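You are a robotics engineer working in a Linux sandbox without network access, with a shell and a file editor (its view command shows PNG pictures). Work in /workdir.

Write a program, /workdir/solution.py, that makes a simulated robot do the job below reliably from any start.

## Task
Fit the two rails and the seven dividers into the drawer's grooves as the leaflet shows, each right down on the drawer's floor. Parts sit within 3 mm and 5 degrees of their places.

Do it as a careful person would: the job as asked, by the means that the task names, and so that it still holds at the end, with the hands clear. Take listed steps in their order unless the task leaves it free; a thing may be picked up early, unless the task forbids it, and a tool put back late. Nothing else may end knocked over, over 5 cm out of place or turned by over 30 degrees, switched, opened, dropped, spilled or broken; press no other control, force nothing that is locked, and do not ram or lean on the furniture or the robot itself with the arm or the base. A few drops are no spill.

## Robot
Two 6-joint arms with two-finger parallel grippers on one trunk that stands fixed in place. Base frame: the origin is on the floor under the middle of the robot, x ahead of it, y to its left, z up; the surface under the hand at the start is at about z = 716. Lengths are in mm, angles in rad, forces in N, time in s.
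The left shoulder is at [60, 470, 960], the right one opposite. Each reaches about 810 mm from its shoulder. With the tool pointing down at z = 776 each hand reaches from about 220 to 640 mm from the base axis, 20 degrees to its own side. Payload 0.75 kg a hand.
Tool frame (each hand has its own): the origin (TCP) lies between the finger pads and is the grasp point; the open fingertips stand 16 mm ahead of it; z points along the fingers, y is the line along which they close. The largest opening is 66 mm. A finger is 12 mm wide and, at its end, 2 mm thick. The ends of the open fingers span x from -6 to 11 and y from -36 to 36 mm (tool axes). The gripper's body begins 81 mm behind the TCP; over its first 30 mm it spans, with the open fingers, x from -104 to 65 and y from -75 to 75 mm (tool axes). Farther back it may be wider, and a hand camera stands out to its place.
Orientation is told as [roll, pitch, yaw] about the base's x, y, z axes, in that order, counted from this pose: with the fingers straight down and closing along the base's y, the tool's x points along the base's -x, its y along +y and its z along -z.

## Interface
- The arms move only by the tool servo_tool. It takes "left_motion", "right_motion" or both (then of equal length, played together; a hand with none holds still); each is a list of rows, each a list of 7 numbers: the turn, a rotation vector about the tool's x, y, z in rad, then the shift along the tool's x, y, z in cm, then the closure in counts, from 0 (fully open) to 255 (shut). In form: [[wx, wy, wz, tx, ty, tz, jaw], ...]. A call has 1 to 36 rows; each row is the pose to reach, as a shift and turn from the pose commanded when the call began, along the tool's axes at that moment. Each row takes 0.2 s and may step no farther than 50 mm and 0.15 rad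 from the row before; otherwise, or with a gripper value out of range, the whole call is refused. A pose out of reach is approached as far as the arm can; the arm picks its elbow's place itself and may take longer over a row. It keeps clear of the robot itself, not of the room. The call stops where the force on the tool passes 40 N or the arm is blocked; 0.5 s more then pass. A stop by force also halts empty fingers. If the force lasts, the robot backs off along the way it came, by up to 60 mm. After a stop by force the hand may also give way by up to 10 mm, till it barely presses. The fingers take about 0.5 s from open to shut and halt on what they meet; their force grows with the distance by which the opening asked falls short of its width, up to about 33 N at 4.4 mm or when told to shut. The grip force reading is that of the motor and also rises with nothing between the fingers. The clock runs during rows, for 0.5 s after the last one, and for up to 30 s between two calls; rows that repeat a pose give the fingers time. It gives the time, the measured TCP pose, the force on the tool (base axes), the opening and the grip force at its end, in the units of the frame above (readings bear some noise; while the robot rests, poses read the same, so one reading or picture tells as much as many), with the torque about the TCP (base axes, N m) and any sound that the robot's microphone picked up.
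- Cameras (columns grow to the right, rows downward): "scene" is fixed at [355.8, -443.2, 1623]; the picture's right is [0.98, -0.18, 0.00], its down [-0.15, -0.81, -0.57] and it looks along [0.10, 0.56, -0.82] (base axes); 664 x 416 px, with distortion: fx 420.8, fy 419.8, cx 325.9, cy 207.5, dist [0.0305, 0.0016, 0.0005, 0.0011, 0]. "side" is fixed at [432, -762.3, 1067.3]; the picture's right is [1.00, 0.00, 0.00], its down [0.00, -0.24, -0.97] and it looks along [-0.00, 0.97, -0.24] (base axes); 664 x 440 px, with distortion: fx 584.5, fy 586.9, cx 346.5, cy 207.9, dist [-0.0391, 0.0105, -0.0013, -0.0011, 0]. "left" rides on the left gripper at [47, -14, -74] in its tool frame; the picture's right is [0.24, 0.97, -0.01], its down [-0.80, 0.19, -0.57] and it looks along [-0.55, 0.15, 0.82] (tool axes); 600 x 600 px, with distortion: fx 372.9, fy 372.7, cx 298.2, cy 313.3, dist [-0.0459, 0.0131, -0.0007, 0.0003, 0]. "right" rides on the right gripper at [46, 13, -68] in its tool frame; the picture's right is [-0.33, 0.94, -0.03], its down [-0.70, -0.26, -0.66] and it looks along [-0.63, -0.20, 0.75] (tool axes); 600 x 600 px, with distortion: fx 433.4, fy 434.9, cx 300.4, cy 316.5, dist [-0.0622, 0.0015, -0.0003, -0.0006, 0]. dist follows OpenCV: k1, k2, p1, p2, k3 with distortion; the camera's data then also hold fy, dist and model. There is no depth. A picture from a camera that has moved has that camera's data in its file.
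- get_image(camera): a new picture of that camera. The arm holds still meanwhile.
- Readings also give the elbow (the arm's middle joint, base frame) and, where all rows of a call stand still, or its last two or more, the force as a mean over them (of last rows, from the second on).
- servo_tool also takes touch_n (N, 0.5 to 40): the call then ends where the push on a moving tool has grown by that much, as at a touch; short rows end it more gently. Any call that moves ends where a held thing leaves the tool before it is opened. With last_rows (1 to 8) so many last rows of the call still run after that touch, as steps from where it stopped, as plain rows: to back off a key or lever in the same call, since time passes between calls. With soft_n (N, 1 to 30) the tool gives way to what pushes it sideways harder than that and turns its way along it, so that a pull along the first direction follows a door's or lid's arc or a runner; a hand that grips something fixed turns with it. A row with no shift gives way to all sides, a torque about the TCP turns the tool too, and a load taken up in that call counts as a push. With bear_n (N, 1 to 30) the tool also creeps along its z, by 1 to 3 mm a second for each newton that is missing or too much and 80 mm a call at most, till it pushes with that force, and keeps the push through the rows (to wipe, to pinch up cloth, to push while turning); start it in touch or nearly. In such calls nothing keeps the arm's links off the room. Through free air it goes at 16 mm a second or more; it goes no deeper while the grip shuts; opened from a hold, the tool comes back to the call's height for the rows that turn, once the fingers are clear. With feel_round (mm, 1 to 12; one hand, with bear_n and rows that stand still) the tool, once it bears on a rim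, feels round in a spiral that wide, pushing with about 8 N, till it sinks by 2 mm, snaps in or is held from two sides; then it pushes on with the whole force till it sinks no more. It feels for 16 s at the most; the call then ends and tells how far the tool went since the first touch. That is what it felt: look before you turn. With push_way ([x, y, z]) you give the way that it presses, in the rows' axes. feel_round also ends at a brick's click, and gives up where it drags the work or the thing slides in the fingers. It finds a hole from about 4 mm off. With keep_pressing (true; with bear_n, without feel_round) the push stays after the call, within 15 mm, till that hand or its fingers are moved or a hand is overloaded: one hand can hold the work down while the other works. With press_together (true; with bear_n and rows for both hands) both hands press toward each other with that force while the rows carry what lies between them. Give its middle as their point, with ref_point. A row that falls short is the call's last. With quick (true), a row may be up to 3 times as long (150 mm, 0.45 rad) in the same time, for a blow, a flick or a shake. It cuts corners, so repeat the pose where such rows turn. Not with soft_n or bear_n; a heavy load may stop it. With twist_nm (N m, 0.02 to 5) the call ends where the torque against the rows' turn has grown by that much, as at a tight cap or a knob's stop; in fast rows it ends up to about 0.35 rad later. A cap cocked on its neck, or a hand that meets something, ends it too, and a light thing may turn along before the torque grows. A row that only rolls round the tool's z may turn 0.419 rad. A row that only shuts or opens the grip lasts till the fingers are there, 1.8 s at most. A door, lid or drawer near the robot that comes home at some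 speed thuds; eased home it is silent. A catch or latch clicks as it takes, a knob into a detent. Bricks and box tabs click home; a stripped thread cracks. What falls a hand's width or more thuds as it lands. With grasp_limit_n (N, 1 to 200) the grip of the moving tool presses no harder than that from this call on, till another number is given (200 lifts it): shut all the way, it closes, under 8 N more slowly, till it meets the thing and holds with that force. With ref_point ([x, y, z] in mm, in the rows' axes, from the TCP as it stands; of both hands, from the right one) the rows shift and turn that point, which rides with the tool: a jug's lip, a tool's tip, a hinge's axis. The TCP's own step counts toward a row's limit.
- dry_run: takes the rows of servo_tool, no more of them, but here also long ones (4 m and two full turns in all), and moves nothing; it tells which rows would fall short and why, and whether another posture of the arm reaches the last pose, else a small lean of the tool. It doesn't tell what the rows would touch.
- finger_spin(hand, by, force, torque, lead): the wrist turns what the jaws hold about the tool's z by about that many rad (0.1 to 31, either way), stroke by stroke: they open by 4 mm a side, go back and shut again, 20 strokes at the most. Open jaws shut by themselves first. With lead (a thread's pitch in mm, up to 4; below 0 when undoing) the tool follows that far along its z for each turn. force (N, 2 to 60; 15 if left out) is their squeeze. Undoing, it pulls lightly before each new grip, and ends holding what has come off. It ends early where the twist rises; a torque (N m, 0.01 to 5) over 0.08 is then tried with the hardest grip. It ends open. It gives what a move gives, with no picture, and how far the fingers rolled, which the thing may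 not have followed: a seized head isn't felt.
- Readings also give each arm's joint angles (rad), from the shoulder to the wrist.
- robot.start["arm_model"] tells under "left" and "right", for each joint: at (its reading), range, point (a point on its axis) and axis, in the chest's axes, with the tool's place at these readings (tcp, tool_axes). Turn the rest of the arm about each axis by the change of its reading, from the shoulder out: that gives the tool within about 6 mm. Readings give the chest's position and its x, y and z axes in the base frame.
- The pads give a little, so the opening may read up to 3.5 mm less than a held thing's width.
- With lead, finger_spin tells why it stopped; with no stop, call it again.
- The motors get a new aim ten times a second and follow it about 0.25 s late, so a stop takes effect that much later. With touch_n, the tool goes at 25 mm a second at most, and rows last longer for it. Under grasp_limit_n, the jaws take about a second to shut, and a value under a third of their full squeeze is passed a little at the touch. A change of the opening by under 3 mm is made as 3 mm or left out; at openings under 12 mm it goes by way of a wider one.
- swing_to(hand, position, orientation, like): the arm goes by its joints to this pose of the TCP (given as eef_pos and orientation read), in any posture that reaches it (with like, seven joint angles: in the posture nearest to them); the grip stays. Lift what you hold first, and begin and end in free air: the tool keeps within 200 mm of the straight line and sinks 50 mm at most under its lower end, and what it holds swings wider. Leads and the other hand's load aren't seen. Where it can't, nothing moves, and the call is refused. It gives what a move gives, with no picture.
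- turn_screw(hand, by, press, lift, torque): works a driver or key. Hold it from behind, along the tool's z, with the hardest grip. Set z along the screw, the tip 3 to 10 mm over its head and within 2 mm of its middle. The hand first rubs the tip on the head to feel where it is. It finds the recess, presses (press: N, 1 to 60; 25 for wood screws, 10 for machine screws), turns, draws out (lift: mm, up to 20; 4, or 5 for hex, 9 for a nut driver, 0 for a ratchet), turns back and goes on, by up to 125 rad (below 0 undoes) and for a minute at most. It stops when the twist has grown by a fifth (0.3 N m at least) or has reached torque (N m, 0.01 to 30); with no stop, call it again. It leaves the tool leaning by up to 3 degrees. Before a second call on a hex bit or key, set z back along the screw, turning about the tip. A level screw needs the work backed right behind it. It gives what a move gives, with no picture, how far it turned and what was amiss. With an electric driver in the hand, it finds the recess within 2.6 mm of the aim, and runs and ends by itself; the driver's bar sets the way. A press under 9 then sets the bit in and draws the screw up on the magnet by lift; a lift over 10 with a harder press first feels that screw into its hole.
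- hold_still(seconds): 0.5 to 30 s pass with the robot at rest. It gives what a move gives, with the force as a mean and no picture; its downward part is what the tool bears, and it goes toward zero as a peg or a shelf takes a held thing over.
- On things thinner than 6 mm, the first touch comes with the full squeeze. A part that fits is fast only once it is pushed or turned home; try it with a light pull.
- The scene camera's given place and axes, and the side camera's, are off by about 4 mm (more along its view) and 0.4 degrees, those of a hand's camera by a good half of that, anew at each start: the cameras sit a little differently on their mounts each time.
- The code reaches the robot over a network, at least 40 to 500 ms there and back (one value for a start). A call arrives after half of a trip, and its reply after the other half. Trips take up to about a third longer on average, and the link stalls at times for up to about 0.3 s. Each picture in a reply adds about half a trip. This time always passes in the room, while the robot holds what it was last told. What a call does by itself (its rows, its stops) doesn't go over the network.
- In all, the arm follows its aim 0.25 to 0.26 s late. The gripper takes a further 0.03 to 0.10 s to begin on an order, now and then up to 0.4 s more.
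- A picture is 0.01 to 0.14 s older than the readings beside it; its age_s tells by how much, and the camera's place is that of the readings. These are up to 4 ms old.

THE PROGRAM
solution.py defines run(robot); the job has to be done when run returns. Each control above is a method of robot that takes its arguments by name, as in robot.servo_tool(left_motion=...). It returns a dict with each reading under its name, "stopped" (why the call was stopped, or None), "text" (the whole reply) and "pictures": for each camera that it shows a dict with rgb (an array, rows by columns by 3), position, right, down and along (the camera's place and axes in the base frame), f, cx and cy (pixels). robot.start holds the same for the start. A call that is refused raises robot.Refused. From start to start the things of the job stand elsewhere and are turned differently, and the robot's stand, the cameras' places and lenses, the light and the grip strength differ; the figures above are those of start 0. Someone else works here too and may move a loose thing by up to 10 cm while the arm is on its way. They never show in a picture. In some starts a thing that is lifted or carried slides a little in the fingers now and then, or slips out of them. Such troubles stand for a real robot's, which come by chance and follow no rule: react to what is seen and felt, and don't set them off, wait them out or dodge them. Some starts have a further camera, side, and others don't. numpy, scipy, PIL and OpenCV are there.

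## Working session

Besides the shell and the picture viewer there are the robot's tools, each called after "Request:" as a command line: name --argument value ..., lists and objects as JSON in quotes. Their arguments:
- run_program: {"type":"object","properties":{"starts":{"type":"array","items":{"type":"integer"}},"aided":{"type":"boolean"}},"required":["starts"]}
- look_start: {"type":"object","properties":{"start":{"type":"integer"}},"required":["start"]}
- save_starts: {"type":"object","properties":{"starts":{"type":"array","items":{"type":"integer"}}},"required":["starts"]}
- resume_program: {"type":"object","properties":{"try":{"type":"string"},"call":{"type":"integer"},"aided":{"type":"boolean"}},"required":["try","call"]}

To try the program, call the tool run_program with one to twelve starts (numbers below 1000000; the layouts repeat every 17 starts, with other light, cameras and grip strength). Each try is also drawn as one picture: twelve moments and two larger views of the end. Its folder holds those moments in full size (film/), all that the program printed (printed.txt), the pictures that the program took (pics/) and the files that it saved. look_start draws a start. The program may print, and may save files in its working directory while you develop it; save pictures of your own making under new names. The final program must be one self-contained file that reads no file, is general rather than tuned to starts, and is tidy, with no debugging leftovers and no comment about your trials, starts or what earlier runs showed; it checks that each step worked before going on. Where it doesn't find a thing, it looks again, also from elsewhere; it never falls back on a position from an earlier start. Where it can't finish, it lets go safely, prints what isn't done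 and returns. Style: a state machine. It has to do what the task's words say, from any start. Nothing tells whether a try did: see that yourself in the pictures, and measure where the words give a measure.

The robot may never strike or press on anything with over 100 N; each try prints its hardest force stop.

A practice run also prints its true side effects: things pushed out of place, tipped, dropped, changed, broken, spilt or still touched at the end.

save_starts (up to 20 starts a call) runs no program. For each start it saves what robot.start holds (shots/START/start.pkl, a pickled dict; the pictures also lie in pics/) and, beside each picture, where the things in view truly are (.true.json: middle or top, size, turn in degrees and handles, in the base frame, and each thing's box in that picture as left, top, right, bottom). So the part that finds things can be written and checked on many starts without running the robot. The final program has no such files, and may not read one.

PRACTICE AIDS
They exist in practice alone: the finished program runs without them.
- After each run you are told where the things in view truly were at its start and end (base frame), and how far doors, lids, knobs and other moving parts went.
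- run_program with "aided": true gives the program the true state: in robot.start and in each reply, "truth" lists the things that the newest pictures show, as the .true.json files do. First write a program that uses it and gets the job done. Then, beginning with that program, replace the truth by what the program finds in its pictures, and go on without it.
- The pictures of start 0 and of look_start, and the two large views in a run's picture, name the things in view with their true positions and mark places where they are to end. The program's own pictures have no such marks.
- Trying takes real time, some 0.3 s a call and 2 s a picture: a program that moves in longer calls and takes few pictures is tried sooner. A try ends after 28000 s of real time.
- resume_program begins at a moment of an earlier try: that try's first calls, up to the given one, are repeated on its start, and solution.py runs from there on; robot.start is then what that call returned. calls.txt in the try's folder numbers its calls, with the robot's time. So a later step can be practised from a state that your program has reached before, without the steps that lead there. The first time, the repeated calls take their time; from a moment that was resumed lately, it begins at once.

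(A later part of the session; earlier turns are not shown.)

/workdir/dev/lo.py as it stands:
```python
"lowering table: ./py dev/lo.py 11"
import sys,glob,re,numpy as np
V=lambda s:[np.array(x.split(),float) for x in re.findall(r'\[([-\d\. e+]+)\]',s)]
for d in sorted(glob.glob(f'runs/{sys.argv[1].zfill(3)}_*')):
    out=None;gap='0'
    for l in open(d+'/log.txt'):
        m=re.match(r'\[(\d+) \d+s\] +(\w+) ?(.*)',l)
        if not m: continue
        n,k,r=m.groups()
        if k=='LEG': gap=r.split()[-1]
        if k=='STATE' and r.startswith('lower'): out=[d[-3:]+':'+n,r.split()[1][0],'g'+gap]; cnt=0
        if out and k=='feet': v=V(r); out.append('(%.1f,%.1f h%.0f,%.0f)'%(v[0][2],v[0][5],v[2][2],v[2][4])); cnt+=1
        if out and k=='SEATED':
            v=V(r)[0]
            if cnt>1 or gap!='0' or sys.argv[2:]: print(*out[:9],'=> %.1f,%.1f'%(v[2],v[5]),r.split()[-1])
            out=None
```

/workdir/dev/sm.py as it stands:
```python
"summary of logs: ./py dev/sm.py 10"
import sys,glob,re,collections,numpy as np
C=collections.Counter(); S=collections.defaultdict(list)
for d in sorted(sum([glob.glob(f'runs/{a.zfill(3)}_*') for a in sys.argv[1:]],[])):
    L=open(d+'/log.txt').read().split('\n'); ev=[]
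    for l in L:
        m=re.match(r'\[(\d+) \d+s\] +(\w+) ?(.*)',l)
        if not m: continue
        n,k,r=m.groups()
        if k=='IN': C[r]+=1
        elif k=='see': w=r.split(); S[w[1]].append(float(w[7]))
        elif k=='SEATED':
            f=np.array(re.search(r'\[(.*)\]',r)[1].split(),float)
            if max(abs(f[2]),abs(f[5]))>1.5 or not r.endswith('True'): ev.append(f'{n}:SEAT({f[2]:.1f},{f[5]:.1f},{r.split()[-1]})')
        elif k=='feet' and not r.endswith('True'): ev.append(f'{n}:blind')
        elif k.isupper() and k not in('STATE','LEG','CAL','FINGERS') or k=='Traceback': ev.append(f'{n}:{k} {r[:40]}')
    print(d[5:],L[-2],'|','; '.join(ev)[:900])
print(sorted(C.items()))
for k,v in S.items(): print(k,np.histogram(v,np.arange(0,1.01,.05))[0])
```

Request:
run_program --starts '[104,108,113,116,117,105,111,112,115,119,133,135]'

```text
start 104: the program ran to its end; ended at 1135 s after 546 calls; force stops 0; side effects: none; picture: runs/012_start104/film.png
truly, at the start (base frame, mm): grooved rail middle [425.0, 308.0, 764.0], turned 178.0 degrees; grooved rail middle [411.0, 388.0, 764.0], turned 158.0 degrees; long divider middle [328.0, -171.0, 764.0], turned 88.0 degrees; long divider middle [326.0, -222.0, 764.0], turned 88.0 degrees; short divider middle [472.0, -176.0, 764.0], turned -92.0 degrees; short divider middle [470.0, -227.0, 764.0], turned 88.0 degrees; short divider middle [477.0, -293.0, 764.0], turned 88.0 degrees; medium divider middle [324.0, -273.0, 764.0], turned 88.0 degrees; medium divider middle [307.0, -307.0, 764.0], turned 99.0 degrees; cutlery drawer middle [416.0, 75.0, 788.0], turned -92.0 degrees; drawer job board middle [415.0, 53.0, 740.0], turned -92.0 degrees; drawer leaflet middle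 [687.0, 43.0, 930.0], turned -92.0 degrees; drawer leaflet riser middle [688.0, 43.0, 762.0], turned -92.0 degrees; work light switch middle [92.0, -621.0, 1074.0], turned to 25.0 degrees (shut -25.0, open 25.0)
truly, at the end (base frame, mm): grooved rail middle [456.0, 52.0, 774.0], turned -92.0 degrees; grooved rail middle [393.0, 54.0, 774.0], turned 88.0 degrees; long divider middle [345.0, 102.0, 774.0], turned -92.0 degrees; long divider middle [340.0, -37.0, 774.0], turned 88.0 degrees; short divider middle [428.0, 146.0, 774.0], turned 87.0 degrees; short divider middle [424.0, 53.0, 774.0], turned -93.0 degrees; short divider middle [421.0, -40.0, 774.0], turned 88.0 degrees; medium divider middle [495.0, 3.0, 774.0], turned -92.0 degrees; medium divider middle [499.0, 96.0, 774.0], turned -92.0 degrees; work light switch middle [92.0, -621.0, 1074.0], turned to 25.0 degrees (shut -25.0, open 25.0); cutlery drawer middle [417.0, 75.0, 788.0], turned -92.0 degrees; drawer job board middle [416.0, 53.0, 740.0], turned -92.0 degrees; work light middle [107.0, -607.0, 896.0], turned -46.0 degrees
truly, parts that move: work light switch turns from -25 (shut) to 25 (open) degrees: 25 at the start, 25 to 25 on the way, 25 at the end
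All parts are fitted.

start 108: the program ran to its end; ended at 1042 s after 479 calls; force stops 0; side effects: none; picture: runs/012_start108/film.png
truly, at the start (base frame, mm): grooved rail middle [437.0, 321.0, 758.0], turned -174.0 degrees; grooved rail middle [436.0, 400.0, 758.0], turned 169.0 degrees; long divider middle [410.0, -165.0, 758.0], turned 96.0 degrees; long divider middle [409.0, -191.0, 758.0], turned 90.0 degrees; short divider middle [566.0, -148.0, 758.0], turned 97.0 degrees; short divider middle [547.0, -182.0, 758.0], turned 89.0 degrees; short divider middle [553.0, -232.0, 758.0], turned 91.0 degrees; medium divider middle [421.0, -266.0, 758.0], turned 96.0 degrees; medium divider middle [431.0, -331.0, 758.0], turned 96.0 degrees; cutlery drawer middle [462.0, 90.0, 781.0], turned -84.0 degrees; drawer job board middle [464.0, 69.0, 734.0], turned -84.0 degrees; work light switch middle [241.0, -646.0, 1068.0], turned to 25.0 degrees (shut -25.0, open 25.0); drawer leaflet middle [736.0, 101.0, 924.0], turned -85.0 degrees
truly, at the end (base frame, mm): grooved rail middle [504.0, 72.0, 767.0], turned -84.0 degrees; grooved rail middle [442.0, 65.0, 767.0], turned 96.0 degrees; long divider middle [388.0, 106.0, 767.0], turned -84.0 degrees; long divider middle [403.0, -32.0, 767.0], turned 96.0 degrees; short divider middle [483.0, -23.0, 767.0], turned 96.0 degrees; short divider middle [473.0, 69.0, 767.0], turned -84.0 degrees; short divider middle [463.0, 160.0, 767.0], turned -84.0 degrees; medium divider middle [540.0, 122.0, 767.0], turned -84.0 degrees; medium divider middle [550.0, 30.0, 767.0], turned -84.0 degrees; work light switch middle [241.0, -646.0, 1068.0], turned to 25.0 degrees (shut -25.0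, open 25.0); cutlery drawer middle [462.0, 90.0, 781.0], turned -84.0 degrees; work light middle [254.0, -629.0, 890.0], turned -38.0 degrees; work light battery release button middle [117.0, -711.0, 1036.0], slid to -0.0 (shut 0.0, open 3.0); drawer job board middle [464.0, 68.0, 734.0], turned -84.0 degrees; work light battery middle [170.0, -740.0, 1036.0], turned -38.0 degrees
truly, parts that move: work light switch turns from -25 (shut) to 25 (open) degrees: 25 at the start, 25 to 25 on the way, 25 at the end; work light battery release button slides from 0 (shut) to 3 (open) mm: -0 at the start, -0 to -0 on the way, -0 at the end
All parts are fitted.

start 113: the program ran to its end; ended at 1079 s after 500 calls; force stops 0; side effects: none; picture: runs/012_start113/film.png
truly, at the start (base frame, mm): grooved rail middle [389.0, 438.0, 762.0], turned -168.0 degrees; grooved rail middle [373.0, 510.0, 762.0], turned -168.0 degrees; long divider middle [416.0, -84.0, 762.0], turned 102.0 degrees; long divider middle [428.0, -138.0, 762.0], turned 102.0 degrees; short divider middle [567.0, -52.0, 762.0], turned 102.0 degrees; short divider middle [574.0, -129.0, 762.0], turned 118.0 degrees; short divider middle [590.0, -158.0, 762.0], turned 102.0 degrees; medium divider middle [449.0, -167.0, 762.0], turned 113.0 degrees; medium divider middle [465.0, -223.0, 762.0], turned 89.0 degrees; cutlery drawer middle [442.0, 194.0, 787.0], turned -78.0 degrees; drawer job board middle [447.0, 171.0, 736.0], turned -78.0 degrees; drawer leaflet middle [713.0, 229.0, 925.0], turned -78.0 degrees
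truly, at the end (base frame, mm): grooved rail middle [489.0, 180.0, 772.0], turned 102.0 degrees; grooved rail middle [423.0, 165.0, 772.0], turned 102.0 degrees; long divider middle [361.0, 203.0, 772.0], turned -78.0 degrees; long divider middle [393.0, 58.0, 772.0], turned 102.0 degrees; short divider middle [477.0, 76.0, 772.0], turned -78.0 degrees; short divider middle [456.0, 173.0, 772.0], turned -78.0 degrees; short divider middle [435.0, 270.0, 772.0], turned -78.0 degrees; medium divider middle [521.0, 238.0, 772.0], turned -78.0 degrees; medium divider middle [542.0, 141.0, 772.0], turned -78.0 degrees; work light switch middle [302.0, -563.0, 1069.0], turned to 25.0 degrees (shut -25.0, open 25.0); cutlery drawer middle [442.0, 194.0, 787.0], turned -78.0 degrees; work light battery release button middle [186.0, -642.0, 1037.0], slid to -0.0 (shut 0.0, open 3.0); work light battery middle [243.0, -665.0, 1037.0], turned -32.0 degrees; work light middle [313.0, -545.0, 891.0], turned -32.0 degrees; drawer job board middle [447.0, 171.0, 736.0], turned -78.0 degrees; drawer leaflet middle [713.0, 229.0, 925.0], turned -78.0 degrees
truly, parts that move: work light switch turns from -25 (shut) to 25 (open) degrees: 25 at the start, 25 to 25 on the way, 25 at the end; work light battery release button slides from 0 (shut) to 3 (open) mm: -0 at the start, -0 to -0 on the way, -0 at the end
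All parts are fitted.

start 116: the program ran to its end; ended at 1150 s after 533 calls; force stops 0; side effects: none; picture: runs/012_start116/film.png
truly, at the start (base frame, mm): grooved rail middle [633.0, 227.0, 756.0], turned 167.0 degrees; grooved rail middle [650.0, 299.0, 756.0], turned 167.0 degrees; long divider middle [413.0, -268.0, 756.0], turned 82.0 degrees; long divider middle [419.0, -306.0, 756.0], turned 77.0 degrees; short divider middle [581.0, -289.0, 756.0], turned 77.0 degrees; short divider middle [567.0, -319.0, 756.0], turned 77.0 degrees; short divider middle [577.0, -375.0, 756.0], turned 87.0 degrees; medium divider middle [412.0, -342.0, 756.0], turned 71.0 degrees; medium divider middle [379.0, -390.0, 756.0], turned 81.0 degrees; cutlery drawer middle [575.0, -15.0, 780.0], turned -103.0 degrees; drawer job board middle [570.0, -37.0, 730.0], turned -103.0 degrees
truly, at the end (base frame, mm): grooved rail middle [546.0, -32.0, 765.0], turned 77.0 degrees; grooved rail middle [612.0, -47.0, 765.0], turned 77.0 degrees; long divider middle [507.0, 28.0, 765.0], turned -104.0 degrees; long divider middle [473.0, -116.0, 765.0], turned -104.0 degrees; short divider middle [556.0, -135.0, 765.0], turned 77.0 degrees; short divider middle [579.0, -39.0, 765.0], turned 77.0 degrees; short divider middle [602.0, 57.0, 765.0], turned -103.0 degrees; medium divider middle [666.0, -9.0, 765.0], turned -103.0 degrees; medium divider middle [643.0, -105.0, 765.0], turned 76.0 degrees; work light middle [139.0, -625.0, 885.0], turned -57.0 degrees
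truly, parts that move: work light switch turns from -25 (shut) to 25 (open) degrees: 25 at the start, 25 to 25 on the way, 25 at the end; work light battery release button slides from 0 (shut) to 3 (open) mm: -0 at the start, -0 to -0 on the way, -0 at the end
All parts are fitted.

start 117: the program ran to its end; ended at 1001 s after 418 calls; force stops 0; side effects: none; picture: runs/012_start117/film.png
truly, at the start (base frame, mm): grooved rail middle [405.0, 279.0, 766.0], turned 173.0 degrees; grooved rail middle [415.0, 353.0, 766.0], turned 173.0 degrees; long divider middle [259.0, -223.0, 766.0], turned 83.0 degrees; long divider middle [239.0, -305.0, 766.0], turned 80.0 degrees; short divider middle [412.0, -242.0, 766.0], turned 83.0 degrees; short divider middle [405.0, -297.0, 766.0], turned 83.0 degrees; short divider middle [389.0, -373.0, 766.0], turned 77.0 degrees; medium divider middle [245.0, -332.0, 766.0], turned 83.0 degrees; medium divider middle [239.0, -386.0, 766.0], turned 83.0 degrees; cutlery drawer middle [375.0, 31.0, 791.0], turned -97.0 degrees; drawer job board middle [372.0, 8.0, 740.0], turned -97.0 degrees; drawer leaflet middle [642.0, -25.0, 929.0], turned -97.0 degrees; drawer leaflet riser middle [643.0, -25.0, 761.0], turned -97.0 degrees
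truly, at the end (base frame, mm): grooved rail middle [415.0, 3.0, 776.0], turned -97.0 degrees; grooved rail middle [348.0, 12.0, 776.0], turned 83.0 degrees; long divider middle [301.0, 67.0, 776.0], turned -97.0 degrees; long divider middle [283.0, -81.0, 776.0], turned 83.0 degrees; short divider middle [393.0, 106.0, 776.0], turned -98.0 degrees; short divider middle [381.0, 7.0, 776.0], turned -98.0 degrees; short divider middle [369.0, -92.0, 776.0], turned 82.0 degrees; medium divider middle [464.0, 46.0, 776.0], turned -97.0 degrees; medium divider middle [452.0, -52.0, 776.0], turned -97.0 degrees; cutlery drawer middle [375.0, 31.0, 791.0], turned -97.0 degrees; work light switch middle [-7.0, -637.0, 1073.0], turned to 25.0 degrees (shut -25.0, open 25.0); drawer job board middle [372.0, 8.0, 740.0], turned -97.0 degrees
truly, parts that move: work light switch turns from -25 (shut) to 25 (open) degrees: 25 at the start, 25 to 25 on the way, 25 at the end
All parts are fitted.

start 105: the program ran to its end; ended at 1002 s after 473 calls; force stops 0; side effects: none; picture: runs/012_start105/film.png
truly, at the start (base frame, mm): grooved rail middle [539.0, 223.0, 759.0], turned -180.0 degrees; grooved rail middle [591.0, 293.0, 759.0], turned -1.0 degrees; long divider middle [359.0, -238.0, 759.0], turned 76.0 degrees; long divider middle [346.0, -307.0, 759.0], turned 75.0 degrees; short divider middle [503.0, -274.0, 759.0], turned 76.0 degrees; short divider middle [491.0, -325.0, 759.0], turned 76.0 degrees; short divider middle [478.0, -376.0, 759.0], turned 76.0 degrees; medium divider middle [334.0, -341.0, 759.0], turned 76.0 degrees; medium divider middle [321.0, -392.0, 759.0], turned 76.0 degrees; cutlery drawer middle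 [499.0, -7.0, 783.0], turned -104.0 degrees; drawer job board middle [493.0, -29.0, 734.0], turned -104.0 degrees; drawer leaflet middle [757.0, -93.0, 924.0], turned -104.0 degrees; work light switch middle [42.0, -626.0, 1068.0], turned to 25.0 degrees (shut -25.0, open 25.0)
truly, at the end (base frame, mm): grooved rail middle [534.0, -39.0, 769.0], turned 76.0 degrees; grooved rail middle [471.0, -23.0, 769.0], turned -104.0 degrees; long divider middle [432.0, 35.0, 769.0], turned 77.0 degrees; long divider middle [398.0, -105.0, 769.0], turned 76.0 degrees; short divider middle [525.0, 62.0, 769.0], turned -104.0 degrees; short divider middle [480.0, -124.0, 769.0], turned 76.0 degrees; short divider middle [502.0, -31.0, 769.0], turned -104.0 degrees; medium divider middle [587.0, -2.0, 769.0], turned -104.0 degrees; medium divider middle [564.0, -95.0, 769.0], turned -104.0 degrees; work light switch middle [42.0, -626.0, 1068.0], turned to 25.0 degrees (shut -25.0, open 25.0)
truly, parts that move: work light switch turns from -25 (shut) to 25 (open) degrees: 25 at the start, 25 to 25 on the way, 25 at the end
All parts are fitted.

start 111: the program ran to its end; ended at 1038 s after 468 calls; force stops 0; side effects: none; picture: runs/012_start111/film.png
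truly, at the start (base frame, mm): grooved rail middle [351.0, 292.0, 754.0], turned -176.0 degrees; grooved rail middle [341.0, 369.0, 754.0], turned 169.0 degrees; long divider middle [305.0, -195.0, 754.0], turned 94.0 degrees; long divider middle [308.0, -246.0, 754.0], turned 94.0 degrees; short divider middle [448.0, -186.0, 754.0], turned 94.0 degrees; short divider middle [452.0, -236.0, 754.0], turned 94.0 degrees; short divider middle [447.0, -266.0, 754.0], turned 111.0 degrees; medium divider middle [311.0, -297.0, 754.0], turned 94.0 degrees; medium divider middle [315.0, -348.0, 754.0], turned 94.0 degrees; cutlery drawer middle [367.0, 59.0, 777.0], turned -86.0 degrees; drawer job board middle [368.0, 37.0, 730.0], turned -86.0 degrees; drawer leaflet middle [640.0, 81.0, 920.0], turned -86.0 degrees; drawer leaflet riser middle [642.0, 81.0, 752.0], turned -86.0 degrees
truly, at the end (base frame, mm): grooved rail middle [408.0, 39.0, 763.0], turned 94.0 degrees; grooved rail middle [345.0, 35.0, 763.0], turned 94.0 degrees; long divider middle [293.0, 78.0, 763.0], turned -86.0 degrees; long divider middle [303.0, -61.0, 763.0], turned 94.0 degrees; short divider middle [371.0, 130.0, 763.0], turned -87.0 degrees; short divider middle [383.0, -56.0, 763.0], turned -87.0 degrees; short divider middle [377.0, 37.0, 763.0], turned 93.0 degrees; medium divider middle [446.0, 88.0, 763.0], turned -86.0 degrees; medium divider middle [453.0, -5.0, 763.0], turned -86.0 degrees; cutlery drawer middle [367.0, 58.0, 777.0], turned -86.0 degrees; work light switch middle [117.0, -668.0, 1064.0], turned to 25.0 degrees (shut -25.0, open 25.0); drawer job board middle [368.0, 37.0, 730.0], turned -86.0 degrees; drawer leaflet middle [640.0, 81.0, 920.0], turned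 -86.0 degrees
truly, parts that move: work light switch turns from -25 (shut) to 25 (open) degrees: 25 at the start, 25 to 25 on the way, 25 at the end
All parts are fitted.

start 112: the program ran to its end; ended at 1438 s after 635 calls; force stops 0; side effects: none; picture: runs/012_start112/film.png
truly, at the start (base frame, mm): grooved rail middle [611.0, 228.0, 763.0], turned -1.0 degrees; grooved rail middle [620.0, 303.0, 763.0], turned 166.0 degrees; long divider middle [398.0, -254.0, 763.0], turned 76.0 degrees; long divider middle [386.0, -307.0, 763.0], turned 76.0 degrees; short divider middle [549.0, -290.0, 763.0], turned 76.0 degrees; short divider middle [546.0, -322.0, 763.0], turned 76.0 degrees; short divider middle [539.0, -376.0, 763.0], turned 62.0 degrees; medium divider middle [373.0, -361.0, 763.0], turned 76.0 degrees; medium divider middle [360.0, -414.0, 763.0], turned 76.0 degrees; work light switch middle [88.0, -634.0, 1070.0], turned to 25.0 degrees (shut -25.0, open 25.0); cutlery drawer middle [543.0, -14.0, 788.0], turned -104.0 degrees; drawer job board middle [538.0, -36.0, 737.0], turned -104.0 degrees
truly, at the end (base frame, mm): grooved rail middle [514.0, -32.0, 773.0], turned -104.0 degrees; grooved rail middle [580.0, -47.0, 773.0], turned 76.0 degrees; long divider middle [475.0, 29.0, 773.0], turned -104.0 degrees; long divider middle [440.0, -116.0, 773.0], turned 76.0 degrees; short divider middle [547.0, -39.0, 773.0], turned 77.0 degrees; short divider middle [524.0, -136.0, 773.0], turned 77.0 degrees; short divider middle [571.0, 57.0, 773.0], turned -103.0 degrees; medium divider middle [635.0, -9.0, 773.0], turned -104.0 degrees; medium divider middle [612.0, -106.0, 773.0], turned -104.0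 degrees; work light switch middle [88.0, -634.0, 1070.0], turned to 25.0 degrees (shut -25.0, open 25.0)
truly, parts that move: work light switch turns from -25 (shut) to 25 (open) degrees: 25 at the start, 25 to 25 on the way, 25 at the end
All parts are fitted.

start 115: the program ran to its end; ended at 1142 s after 523 calls; force stops 0; side effects: none; picture: runs/012_start115/film.png
truly, at the start (base frame, mm): grooved rail middle [350.0, 344.0, 764.0], turned 162.0 degrees; grooved rail middle [373.0, 410.0, 764.0], turned -20.0 degrees; long divider middle [254.0, -173.0, 764.0], turned 88.0 degrees; long divider middle [252.0, -227.0, 764.0], turned 88.0 degrees; short divider middle [398.0, -202.0, 764.0], turned 71.0 degrees; short divider middle [404.0, -232.0, 764.0], turned 88.0 degrees; short divider middle [397.0, -308.0, 764.0], turned 105.0 degrees; medium divider middle [248.0, -301.0, 764.0], turned 88.0 degrees; medium divider middle [248.0, -334.0, 764.0], turned 88.0 degrees; cutlery drawer middle [347.0, 87.0, 788.0], turned -92.0 degrees; drawer job board middle [346.0, 64.0, 738.0], turned -92.0 degrees; drawer leaflet middle [618.0, 54.0, 927.0], turned -92.0 degrees; drawer leaflet riser middle [619.0, 54.0, 760.0], turned -92.0 degrees
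truly, at the end (base frame, mm): grooved rail middle [322.0, 65.0, 774.0], turned 88.0 degrees; grooved rail middle [388.0, 62.0, 774.0], turned -92.0 degrees; long divider middle [272.0, 115.0, 774.0], turned -92.0 degrees; long divider middle [267.0, -31.0, 774.0], turned 88.0 degrees; short divider middle [355.0, 63.0, 774.0], turned 88.0 degrees; short divider middle [351.0, -34.0, 774.0], turned 88.0 degrees; short divider middle [359.0, 161.0, 774.0], turned -92.0 degrees; medium divider middle [433.0, 109.0, 774.0], turned -93.0 degrees; medium divider middle [430.0, 11.0, 774.0], turned -92.0 degrees; cutlery drawer middle [347.0, 86.0, 788.0], turned -92.0 degrees; drawer job board middle [346.0, 64.0, 738.0], turned -92.0 degrees
truly, parts that move: work light switch turns from -25 (shut) to 25 (open) degrees: 25 at the start, 25 to 25 on the way, 25 at the end
All parts are fitted.

start 119: the program ran to its end; ended at 1121 s after 508 calls; force stops 0; side effects: none; picture: runs/012_start119/film.png
truly, at the start (base frame, mm): grooved rail middle [419.0, 415.0, 754.0], turned -167.0 degrees; grooved rail middle [403.0, 485.0, 754.0], turned -167.0 degrees; long divider middle [452.0, -91.0, 754.0], turned 103.0 degrees; long divider middle [453.0, -127.0, 754.0], turned 113.0 degrees; short divider middle [598.0, -57.0, 754.0], turned 103.0 degrees; short divider middle [610.0, -109.0, 754.0], turned 103.0 degrees; short divider middle [627.0, -183.0, 754.0], turned 110.0 degrees; medium divider middle [476.0, -194.0, 754.0], turned 103.0 degrees; medium divider middle [479.0, -224.0, 754.0], turned 112.0 degrees; cutlery drawer middle [474.0, 179.0, 778.0], turned -77.0 degrees; drawer job board middle [479.0, 157.0, 729.0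], turned -77.0 degrees
truly, at the end (base frame, mm): grooved rail middle [519.0, 165.0, 764.0], turned -77.0 degrees; grooved rail middle [455.0, 151.0, 764.0], turned 103.0 degrees; long divider middle [427.0, 46.0, 764.0], turned 103.0 degrees; long divider middle [395.0, 186.0, 764.0], turned -77.0 degrees; short divider middle [508.0, 64.0, 764.0], turned 103.0 degrees; short divider middle [487.0, 158.0, 764.0], turned -77.0 degrees; short divider middle [466.0, 252.0, 764.0], turned -77.0 degrees; medium divider middle [571.0, 128.0, 764.0], turned -76.0 degrees; medium divider middle [550.0, 222.0, 764.0], turned -77.0 degrees; work light switch middle [344.0, -579.0, 1062.0], turned to 25.0 degrees (shut -25.0, open 25.0); work light battery release button middle [229.0, -659.0, 1031.0], slid to -0.0 (shut 0.0, open 3.0); cutlery drawer middle [474.0, 179.0, 778.0], turned -77.0 degrees; work light battery middle [285.0, -681.0, 1031.0], turned -31.0 degrees; work light middle [355.0, -561.0, 884.0], turned -31.0 degrees; drawer job board middle [479.0, 157.0, 729.0], turned -77.0 degrees
truly, parts that move: work light switch turns from -25 (shut) to 25 (open) degrees: 25 at the start, 25 to 25 on the way, 25 at the end; work light battery release button slides from 0 (shut) to 3 (open) mm: -0 at the start, -0 to -0 on the way, -0 at the end
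All parts are fitted.

start 133: the program ran to its end; ended at 1225 s after 600 calls; force stops 0; side effects: none; picture: runs/012_start133/film.png
truly, at the start (base frame, mm): grooved rail middle [633.0, 227.0, 756.0], turned 167.0 degrees; grooved rail middle [650.0, 299.0, 756.0], turned 167.0 degrees; long divider middle [413.0, -268.0, 756.0], turned 82.0 degrees; long divider middle [419.0, -306.0, 756.0], turned 77.0 degrees; short divider middle [581.0, -289.0, 756.0], turned 77.0 degrees; short divider middle [567.0, -319.0, 756.0], turned 77.0 degrees; short divider middle [577.0, -375.0, 756.0], turned 87.0 degrees; medium divider middle [412.0, -342.0, 756.0], turned 71.0 degrees; medium divider middle [379.0, -390.0, 756.0], turned 81.0 degrees; cutlery drawer middle [575.0, -15.0, 780.0], turned -103.0 degrees; drawer job board middle [570.0, -37.0, 730.0], turned -103.0 degrees; work light switch middle [121.0, -636.0, 1063.0], turned to 25.0 degrees (shut -25.0, open 25.0)
truly, at the end (base frame, mm): grooved rail middle [546.0, -32.0, 765.0], turned 77.0 degrees; grooved rail middle [612.0, -47.0, 765.0], turned 77.0 degrees; long divider middle [507.0, 28.0, 765.0], turned -103.0 degrees; long divider middle [473.0, -116.0, 765.0], turned -104.0 degrees; short divider middle [556.0, -136.0, 765.0], turned 77.0 degrees; short divider middle [579.0, -39.0, 765.0], turned 77.0 degrees; short divider middle [602.0, 57.0, 765.0], turned -103.0 degrees; medium divider middle [666.0, -9.0, 765.0], turned -103.0 degrees; medium divider middle [642.0, -105.0, 765.0], turned 77.0 degrees; work light switch middle [121.0, -636.0, 1063.0], turned to 25.0 degrees (shut -25.0, open 25.0); work light middle [139.0, -625.0, 885.0], turned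 -57.0 degrees; work light battery release button middle [-17.0, -657.0, 1031.0], slid to -0.0 (shut 0.0, open 3.0)
truly, parts that move: work light switch turns from -25 (shut) to 25 (open) degrees: 25 at the start, 25 to 25 on the way, 25 at the end; work light battery release button slides from 0 (shut) to 3 (open) mm: -0 at the start, -0 to -0 on the way, -0 at the end
the left arm does not reach
All parts are fitted.

start 135: the program ran to its end; ended at 881 s after 433 calls; force stops 0; side effects: none; picture: runs/012_start135/film.png
truly, at the start (base frame, mm): grooved rail middle [519.0, 179.0, 768.0], turned 159.0 degrees; grooved rail middle [516.0, 261.0, 768.0], turned 172.0 degrees; long divider middle [337.0, -287.0, 768.0], turned 83.0 degrees; long divider middle [339.0, -337.0, 768.0], turned 85.0 degrees; short divider middle [484.0, -307.0, 768.0], turned 80.0 degrees; short divider middle [493.0, -380.0, 768.0], turned 82.0 degrees; short divider middle [494.0, -418.0, 768.0], turned 78.0 degrees; medium divider middle [335.0, -411.0, 768.0], turned 82.0 degrees; medium divider middle [312.0, -484.0, 768.0], turned 91.0 degrees; cutlery drawer middle [470.0, -56.0, 792.0], turned -98.0 degrees; drawer job board middle [467.0, -79.0, 742.0], turned -98.0 degrees; work light switch middle [75.0, -716.0, 1075.0], turned to 25.0 degrees (shut -25.0, open 25.0)
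truly, at the end (base frame, mm): grooved rail middle [443.0, -76.0, 778.0], turned 82.0 degrees; grooved rail middle [509.0, -85.0, 778.0], turned 82.0 degrees; long divider middle [398.0, -19.0, 778.0], turned -99.0 degrees; long divider middle [377.0, -165.0, 778.0], turned 81.0 degrees; short divider middle [489.0, 17.0, 778.0], turned 83.0 degrees; short divider middle [462.0, -177.0, 778.0], turned 83.0 degrees; short divider middle [476.0, -80.0, 778.0], turned 83.0 degrees; medium divider middle [545.0, -139.0, 778.0], turned -98.0 degrees; medium divider middle [558.0, -42.0, 778.0], turned -98.0 degrees; drawer job board middle [467.0, -79.0, 742.0], turned -98.0 degrees; cutlery drawer middle [470.0, -56.0, 792.0], turned -98.0 degrees; work light switch middle [75.0, -716.0, 1075.0], turned to 25.0 degrees (shut -25.0, open 25.0)
truly, parts that move: work light switch turns from -25 (shut) to 25 (open) degrees: 25 at the start, 25 to 25 on the way, 25 at the end
All parts are fitted.
```

```bash
cd /workdir && cp -r src dev/src_012; ./py dev/sm.py 12; ./py dev/lo.py 12
```

```text
012_start104 [546 1134s] real 2631.68 cpu 169.36 | 114:SEAT(0.0,-4.0,True); 293:blind; 293:STUCK False; 318:blind; 318:STUCK False; 339:blind; 339:STUCK False; 358:blind; 358:STUCK False; 359:REGRASP False
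012_start105 [473 1002s] real 2379.41 cpu 153.82 | 97:ROCK rail 6; 106:SEAT(4.3,0.8,True); 106:PRESS True; 201:SEAT(0.5,1.6,True); 408:ROCK medium 6; 456:ROCK medium 6
012_start108 [479 1042s] real 2372.86 cpu 161.46 | 267:SEAT(-3.9,-3.1,True)
012_start111 [468 1038s] real 2345.03 cpu 148.80 | 77:MISSED rail 1; 84:ROCK rail 6; 93:SEAT(0.9,-6.7,True); 121:STUCK False; 122:REGRASP True; 162:SEAT(-9.4,-3.6,True); 209:SEAT(-4.0,-1.8,True)
012_start112 [635 1438s] real 2940.10 cpu 211.33 | 159:LEADOUT rail; 171:LEADOUT rail; 183:LEADOUT rail; 184:REGRASP False; 230:SEAT(-4.7,-3.7,True); 380:STUCK True; 381:REGRASP True; 472:SEAT(-0.1,1.7,True); 554:LEADOUT medium; 626:SEAT(1.6,0.6,True)
012_start113 [500 1079s] real 2333.59 cpu 177.21 | 
012_start115 [523 1142s] real 2724.54 cpu 181.03 | 79:SEAT(-8.6,-8.1,True); 109:SEAT(-6.1,-7.9,True); 292:MISSED short 1; 293:LEADOUT short; 318:MISSED short 1; 424:MISSED medium 1; 425:LEADOUT medium; 426:REGRASP True
012_start116 [533 1150s] real 2595.06 cpu 168.62 | 305:blind; 305:STUCK False; 450:LEADOUT medium; 524:SEAT(1.8,1.3,True)
012_start117 [418 1001s] real 2187.80 cpu 148.90 | 245:SEAT(-4.8,-7.2,True)
012_start119 [508 1121s] real 2472.19 cpu 172.91 | 114:SEAT(-4.3,-5.1,True); 177:SEAT(-3.4,-3.0,True); 270:SEAT(-2.9,-2.6,True); 310:LEADOUT short; 325:LEADOUT short; 385:ROCK short 6; 388:ROCK short 12
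012_start133 [600 1225s] real 2767.12 cpu 171.04 | 102:ROCK rail 6; 166:SEAT(4.2,4.3,True); 166:PRESS True; 456:MISSED medium 1; 457:LEADOUT medium; 475:MISSED medium 0; 496:MISSED medium 0; 497:TROUBLE the left arm does not reach; 499:REGRASP False; 537:MISSED medium 1; 544:ROCK medium 6
012_start135 [433 880s] real 2096.01 cpu 149.90 | 289:SEAT(-3.8,-3.7,True); 314:LEADOUT short
[('long 0 0', 21), ('long 0 1.50', 3), ('long 1 0', 24), ('medium 0 0', 21), ('medium 0 1.50', 6), ('medium 0 2.50', 1), ('medium 1 0', 12), ('medium 1 1.50', 10), ('medium 1 2.50', 2), ('rail 0 0', 28), ('rail 0 1.50', 1), ('rail 1 0', 22), ('rail 1 1.50', 3), ('rail 1 2.50', 1), ('short 0 0', 17), ('short 0 1.50', 25), ('short 0 2.50', 4), ('short 1 0', 32), ('short 1 1.50', 9), ('short 1 2.50', 1)]
drawer [  0   0   0   0   0   1   4   2  12  38 198 490 383 491 143 104  45   6
   1   0]
rail [ 65  53  89  58  60 120 108 141 284 292 329 425 299 303  88  60  10   4
   7   1]
long [ 1  0  1  2  0  2  2  8 28 32 49 71 58 66 53 25 14  3  0  2]
short [  1   4   1   3   5  10  13  23  37  59  96 142 134 168  66  32   8   2
   2   0]
medium [  1   0   3   1   2   6   5  10  13  33  45 100  60 102  73  55  29   5
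   1   0]
105:94 r g0 (0.2,5.8 h-2,43) (0.4,0.8 h-1,47) => 4.3,0.8 True
105:405 m g12 (16.2,15.2 h-1,2) (10.9,10.3 h-0,10) => 0.7,0.1 True
105:453 m g0 (7.9,7.2 h7,18) (-2.8,-0.2 h4,-17) => 0.2,0.1 True
111:81 r g0 (32.2,16.9 h6,-11) (0.3,-0.1 h6,-13) => 0.9,-6.7 True
112:580 m g24 (26.2,25.2 h-1,7) => 1.0,-1.0 True
116:363 s g24 (23.3,23.3 h-2,40) => 0.5,0.0 True
116:475 m g36 (39.7,40.0 h1,-44) => 0.7,0.7 True
116:515 m g28 (31.4,31.1 h4,32) => 1.8,1.3 True
119:382 s g20 (23.8,24.1 h0,-4) (24.2,24.5 h0,-4) (18.8,19.0 h0,-6) => 0.7,1.0 True
133:99 r g0 (3.9,4.1 h-1,5) (0.5,1.5 h-1,8) => 0.2,0.3 True
133:362 s g20 (20.2,20.0 h1,0) => -0.8,0.6 True
133:541 m g36 (40.2,42.2 h-1,-17) (34.8,35.5 h-1,-24) => 0.9,0.3 True
133:583 m g28 (31.8,31.3 h3,1) => 0.4,-0.0 True
```

View /workdir/runs/012_start133/film.png

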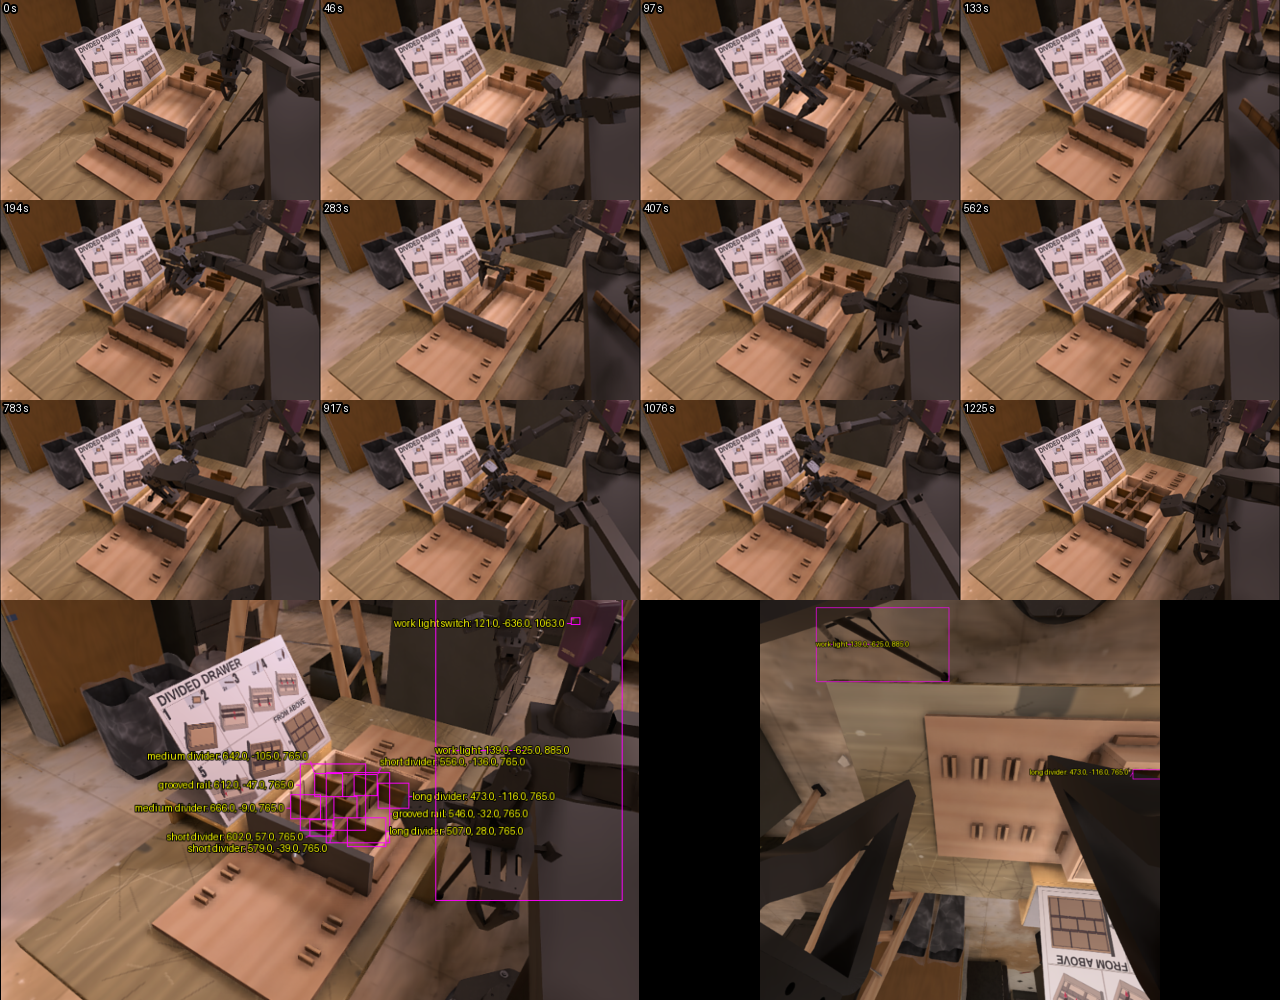

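```bash
cd /workdir && ./lg 12 104 283 294 all | cut -c1-150; echo; ./lg 12 111 108 123 | cut -c1-170; echo; ./lg 12 112 150 184 | grep -v STATE | cut -c1-170; echo; ./lg 12 112 362 381 | grep -v STATE| cut -c1-170
```

```text
[283 607s] see right drawer n 870 sup 0.73 merit 0.73 [-0.19 -0.28 -0.28 -0.53 0.63 -0.54]
[283 607s] see right rail n 1277 sup 0.69 merit 0.44 [ 0.08 -0.69 -0.18 -2.04 0.47 0.58]
[283 607s] see right rail n 725 sup 0.79 merit 0.63 [ 0.08 0.11 -0.05 -1.2 0.23 -0.38]
[283 607s] see right short n 221 sup 0.65 merit 0.64 [ 0.08 -0.04 0.05 1.32 0.76 -1.91]
[283 607s] feet [ 1.58 -0.05 45.87 1. -0.42 53.92] over rims [-0.42 7.63] in hand [ 0.69 -0.08 0.82 -2.37 -6.12 -0.8 ] True
[285 613s] see left drawer n 1035 sup 0.55 merit 0.54 [ 0.01 -0.19 0.01 0.17 -0.25 -0.08]
[285 613s] see left rail n 630 sup 0.58 merit 0.56 [ 0.05 0.01 -0.05 0.79 0.23 0.09]
[285 613s] see left rail n 478 sup 0.49 merit 0.45 [ 0.1 0.02 0.02 0.1 -0.07 0.19]
[285 613s] see left short n 133 sup 0.64 merit 0.64 [-0.18 -0.1 -0.16 -2.08 -3.1 0.75]
[286 613s] see right drawer n 724 sup 0.69 merit 0.68 [-0.28 -0.25 -0.07 -0.09 0.86 -1.46]
[286 613s] see right rail n 1290 sup 0.71 merit 0.49 [ 0.03 -0.65 -0.1 -1.66 0.56 0.74]
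[286 613s] see right rail n 874 sup 0.77 merit 0.56 [ 0.02 0.06 -0.04 -0.73 0.21 0.01]
[286 613s] see right short n 182 sup 0.69 merit 0.68 [-0.07 -0.01 -0.08 2.4 0.02 -1.13]
[286 613s] feet [ 1.48 -0.39 39.35 0.87 -0.36 47.67] over rims [-6.93 1.38] in hand [ 0.66 -0.09 0.62 -2.41 -10.23 -0.87] True
[286 613s] IN short 0 1.50
[286 613s] STATE enter_tail short divider in groove 3
[287 616s] slid [ 0.42 0.05 41.14 -0.16 0.15 49.25]
[289 619s] see left drawer n 1021 sup 0.56 merit 0.55 [ 0.03 -0.22 0.05 0.03 -0.22 -0.05]
[289 619s] see left rail n 632 sup 0.60 merit 0.58 [ 0.03 0.02 -0.05 0.72 0.16 0.06]
[289 619s] see left rail n 452 sup 0.52 merit 0.47 [ 0.21 0.03 0.01 0.1 -0.09 0.17]
[289 619s] see left short n 126 sup 0.71 merit 0.70 [-0.16 -0.42 0.16 -4.27 -4.34 0.9 ]
[290 619s] see right drawer n 511 sup 0.69 merit 0.68 [-0.25 0.06 0.18 -0.14 0.2 0.32]
[290 619s] see right rail n 1263 sup 0.72 merit 0.59 [ 0.01 -0.57 -0.19 -2.56 1.19 0.78]
[290 619s] see right rail n 893 sup 0.75 merit 0.62 [ 0.01 0.1 0.01 -0.48 0.07 0.1 ]
[290 619s] see right short n 174 sup 0.68 merit 0.66 [-0.01 0.04 -0.02 2.67 -0.46 -0.22]
[290 619s] feet [ 0.6 0.08 38.81 0.45 -0.04 42.82] over rims [-7.48 -3.47] in hand [ 0.52 -0.06 0.65 -3.49 -16.12 0.33] True
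[290 619s] IN short 1 0
[290 619s] STATE lower short divider in groove 3
[292 623s] see left drawer n 949 sup 0.57 merit 0.57 [ 0.07 0.01 0.01 0.25 -0.51 -0.34]
[292 623s] see left rail n 637 sup 0.63 merit 0.62 [-0.02 -0.03 -0.07 0.69 0.13 0.11]
[292 623s] see left rail n 382 sup 0.44 merit 0.41 [ 0.02 0.01 0. 0.06 -0.03 0.13]
[292 623s] see left short n 69 sup 0.10 merit 0.09 [ 0.7 -0.22 0.71 1.9 -1.23 -1.55]
[293 623s] see right rail n 229 sup 0.60 merit 0.49 [ 0.33 0.37 0.41 0.19 -0.28 0.94]
[293 623s] see right rail n 1185 sup 0.70 merit 0.57 [-0.05 0.06 0.42 0.8 0.73 0.74]
[293 623s] feet [ 1.01 -0.1 0.19 1.01 -0.19 0.65] over rims [-46.1 -45.64] in hand [ 0.51 -0.05 0.67 -3.43 -16.09 0.29] False
[293 623s] STUCK False
[293 623s] STATE lift_out short divider in groove 3
[294 628s] STATE carry short divider in groove 3

[109 264s] feet [ 2.93 2.52 59.78 2.56 0.86 74.2 ] over rims [ 4.03 18.45] in hand [-2.9 -0.04 -2.56 -5.47 64.38 -0.72] True
[109 264s] miss [ 1.9 2.47 -1. ]
[110 267s] miss [-2.53 1.75 3.33]
[111 269s] miss [ 0.46 0.27 -1.21]
[111 269s] STATE enter_lead rail 1
[114 272s] feet [-0.61 -0.59 49.47 -0.78 -0.37 59.23] over rims [-6.28 3.49] in hand [-2.91 -0.07 -2.62 -6.76 66.51 -0.68] True
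[114 272s] IN rail 0 0
[114 272s] STATE enter_tail rail 1
[115 275s] slid [-1.38 -1.03 50.59 -1.59 -0.55 61.49]
[117 278s] jolt rail 0.21 0.54 [ -0.11 -0.38 -1.3 -27.68 83.02 -3.01]
[118 278s] jolt rail 0.42 0.55 [ 0.23 0.3 0.2 30.22 -3.41 1.16]
[118 278s] feet [-1.08 0.32 50.12 -1.71 -0.3 31.3 ] over rims [ -5.63 -24.45] in hand [ -3.13 -0.04 -3.63 -4.82 146.8 -3.84] True
[118 278s] IN rail 1 0
[118 278s] STATE lower rail 1
[120 283s] jolt rail 0.07 0.46 [ 4.38 -0.52 12.8 -25. 121.46 6.4 ]
[121 283s] jolt rail 0.28 0.47 [ 0.31 0.38 -0.22 34.57 -6.11 -1.48]
[121 283s] feet [-1.92 -0.57 50.88 -4.46 -0.52 13.03] over rims [ -4.87 -42.73] in hand [ 2.64 -0.11 7.8 3.97 263.52 -1.34] True
[121 283s] STUCK False
[121 283s] STATE lift_out rail 1
[122 290s] STATE carry rail 1
[122 290s] REGRASP True
[122 290s] STATE set_down rail 1

[151 360s] jolt rail 0.44 0.72 [ -0.45 -0.16 -0.2 -20.43 -5.55 -0.19]
[151 360s] feet [ 0.67 0.55 106.21 0.66 -0.72 108.38] over rims [46.24 48.41] in hand [ -0.52 -1.02 0.56 -52.57 -4.39 3.8 ] True
[154 365s] jolt rail 0.25 0.71 [ 0.07 -0.21 -0.89 -17.54 6.31 -1.47]
[154 365s] feet [-0.26 0.1 62.62 -0.36 -1.09 70.41] over rims [ 2.66 10.44] in hand [ -0.61 -1.09 0.04 -51.64 3.35 2.32] True
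[154 365s] miss [-1.32 0.29 -2.33]
[155 369s] miss [-0.16 0.18 -1.3 ]
[158 373s] jolt rail 0.33 0.76 [ 0.41 -0.1 -0.49 -9.7 -2.86 -1.3 ]
[158 373s] feet [ 3.6 -0.5 55.7 3.37 -0.2 67.6 ] over rims [-4.26 7.63] in hand [ -0.33 -1.14 -0.23 -47.54 15.75 0.61] True
[158 373s] IN rail 0 0
[159 377s] slid [ 3.43 0.29 54.84 2.99 2.36 71.12]
[159 377s] LEADOUT rail
[164 389s] jolt rail 0.36 0.70 [ 0.41 -0.08 -0.43 -20.28 -5.59 1.05]
[164 389s] feet [ 1.68 -0.37 109.01 1.68 0.12 108.82] over rims [49.05 48.86] in hand [ 0.04 -1.16 -0.77 -50.25 21.54 4.16] True
[167 394s] jolt rail 0.50 0.73 [ 0.78 0.12 -0.35 -17.82 -7.04 4.69]
[167 394s] feet [ 0.63 -0.63 66.43 0.4 -0.84 78.34] over rims [ 6.47 18.38] in hand [ 0.15 -1.21 -0.86 -49.07 20.8 3.67] True
[167 394s] miss [-0.17 -0.65 1.46]
[170 400s] jolt rail -0.07 0.78 [ 0.39 -0.12 -0.54 -24.47 -2.49 2.64]
[170 400s] feet [ 1.31 -2.73 55.49 1.15 -0.43 65.17] over rims [-4.47 5.21] in hand [ -0.3 -1.25 -0.89 -57.24 33.19 5.16] True
[170 400s] IN rail 0 0
[171 404s] slid [-0.09 -2.23 51.34 -0.33 -1.08 63.34]
[171 404s] LEADOUT rail
[176 415s] jolt rail 0.54 0.70 [ 0.54 -0.15 -0.45 -13.25 -5.49 1.72]
[176 415s] feet [ 1.55 0. 105.51 1.54 -0.15 107.96] over rims [45.55 48.01] in hand [ -0.3 -1.12 -0.69 -55.75 29.45 6.74] True
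[179 420s] jolt rail 0.43 0.68 [ 1.21 -0.23 -0.67 -12.36 -7.28 0.35]
[179 420s] feet [ 1.33 -0.23 62.29 1.08 2.01 74.66] over rims [ 2.33 14.7 ] in hand [ 0.41 -1.13 -1.08 -51.41 24.78 7.92] True
[179 420s] miss [ 0.39 -0.16 -2.68]
[182 425s] jolt rail 0.25 0.69 [ 1.06 -0.28 -0.81 -24.48 -6.19 2.98]
[182 425s] feet [-0.94 -2.13 55.99 -1.01 0.77 61.46] over rims [-3.97 1.51] in hand [ 0.31 -1.2 -1.59 -61. 43.68 12.58] True
[182 425s] IN rail 0 0
[183 430s] slid [-0.93 -2.56 54.32 -1.19 -1.68 66.88]
[183 430s] LEADOUT rail
[184 433s] REGRASP False

[362 842s] feet [-1.57 -0.64 50.1 -1.98 -0.77 57.16] over rims [0.28 7.34] in hand [ 1.66 -0.24 0.35 7.8 2.33 -3.72] True
[362 842s] miss [-2.62 -0.53 -4.71]
[363 846s] miss [ 0.79 2.87 -0.86]
[364 847s] miss [-0.21 0.47 1.79]
[367 851s] jolt short 0.56 0.67 [ 0.22 -0.13 0.56 -4.2 -25.98 -2.65]
[367 851s] feet [ 0.88 0.29 48.68 0.2 0.27 57.78] over rims [-1.15 7.95] in hand [ 1.67 -0.38 1.17 6.49 -17.46 -5.8 ] True
[370 857s] feet [ 0.96 0.63 44.82 0.58 0.45 51.54] over rims [-5.01 1.72] in hand [ 1.7 -0.22 0.14 7.11 4.15 -7.93] True
[370 857s] IN short 0 1.50
[371 861s] slid [-0.02 0.71 45.43 -0.57 0.97 53.58]
[374 865s] feet [-0.03 0.19 45.09 -0.13 0.33 48.49] over rims [-4.74 -1.34] in hand [ 1.41 -0.29 0.43 9.45 9.42 -4.62] True
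[377 872s] feet [ 0.57 0.95 42.21 0.44 0.83 46.16] over rims [-7.62 -3.67] in hand [ 1.37 -0.3 0.4 8.27 4.42 -3.15] True
[377 872s] IN short 1 1.50
[379 878s] jolt short 0.20 0.48 [-7.69 0.23 11.56 26.14 37.07 3.14]
[380 878s] feet [ 0.93 -1.73 48.46 0.92 -1.41 49.02] over rims [-1.36 -0.81] in hand [-6.23 -0.47 11.34 25.29 44.35 0.85] True
[380 878s] STUCK True
[381 884s] REGRASP True
```

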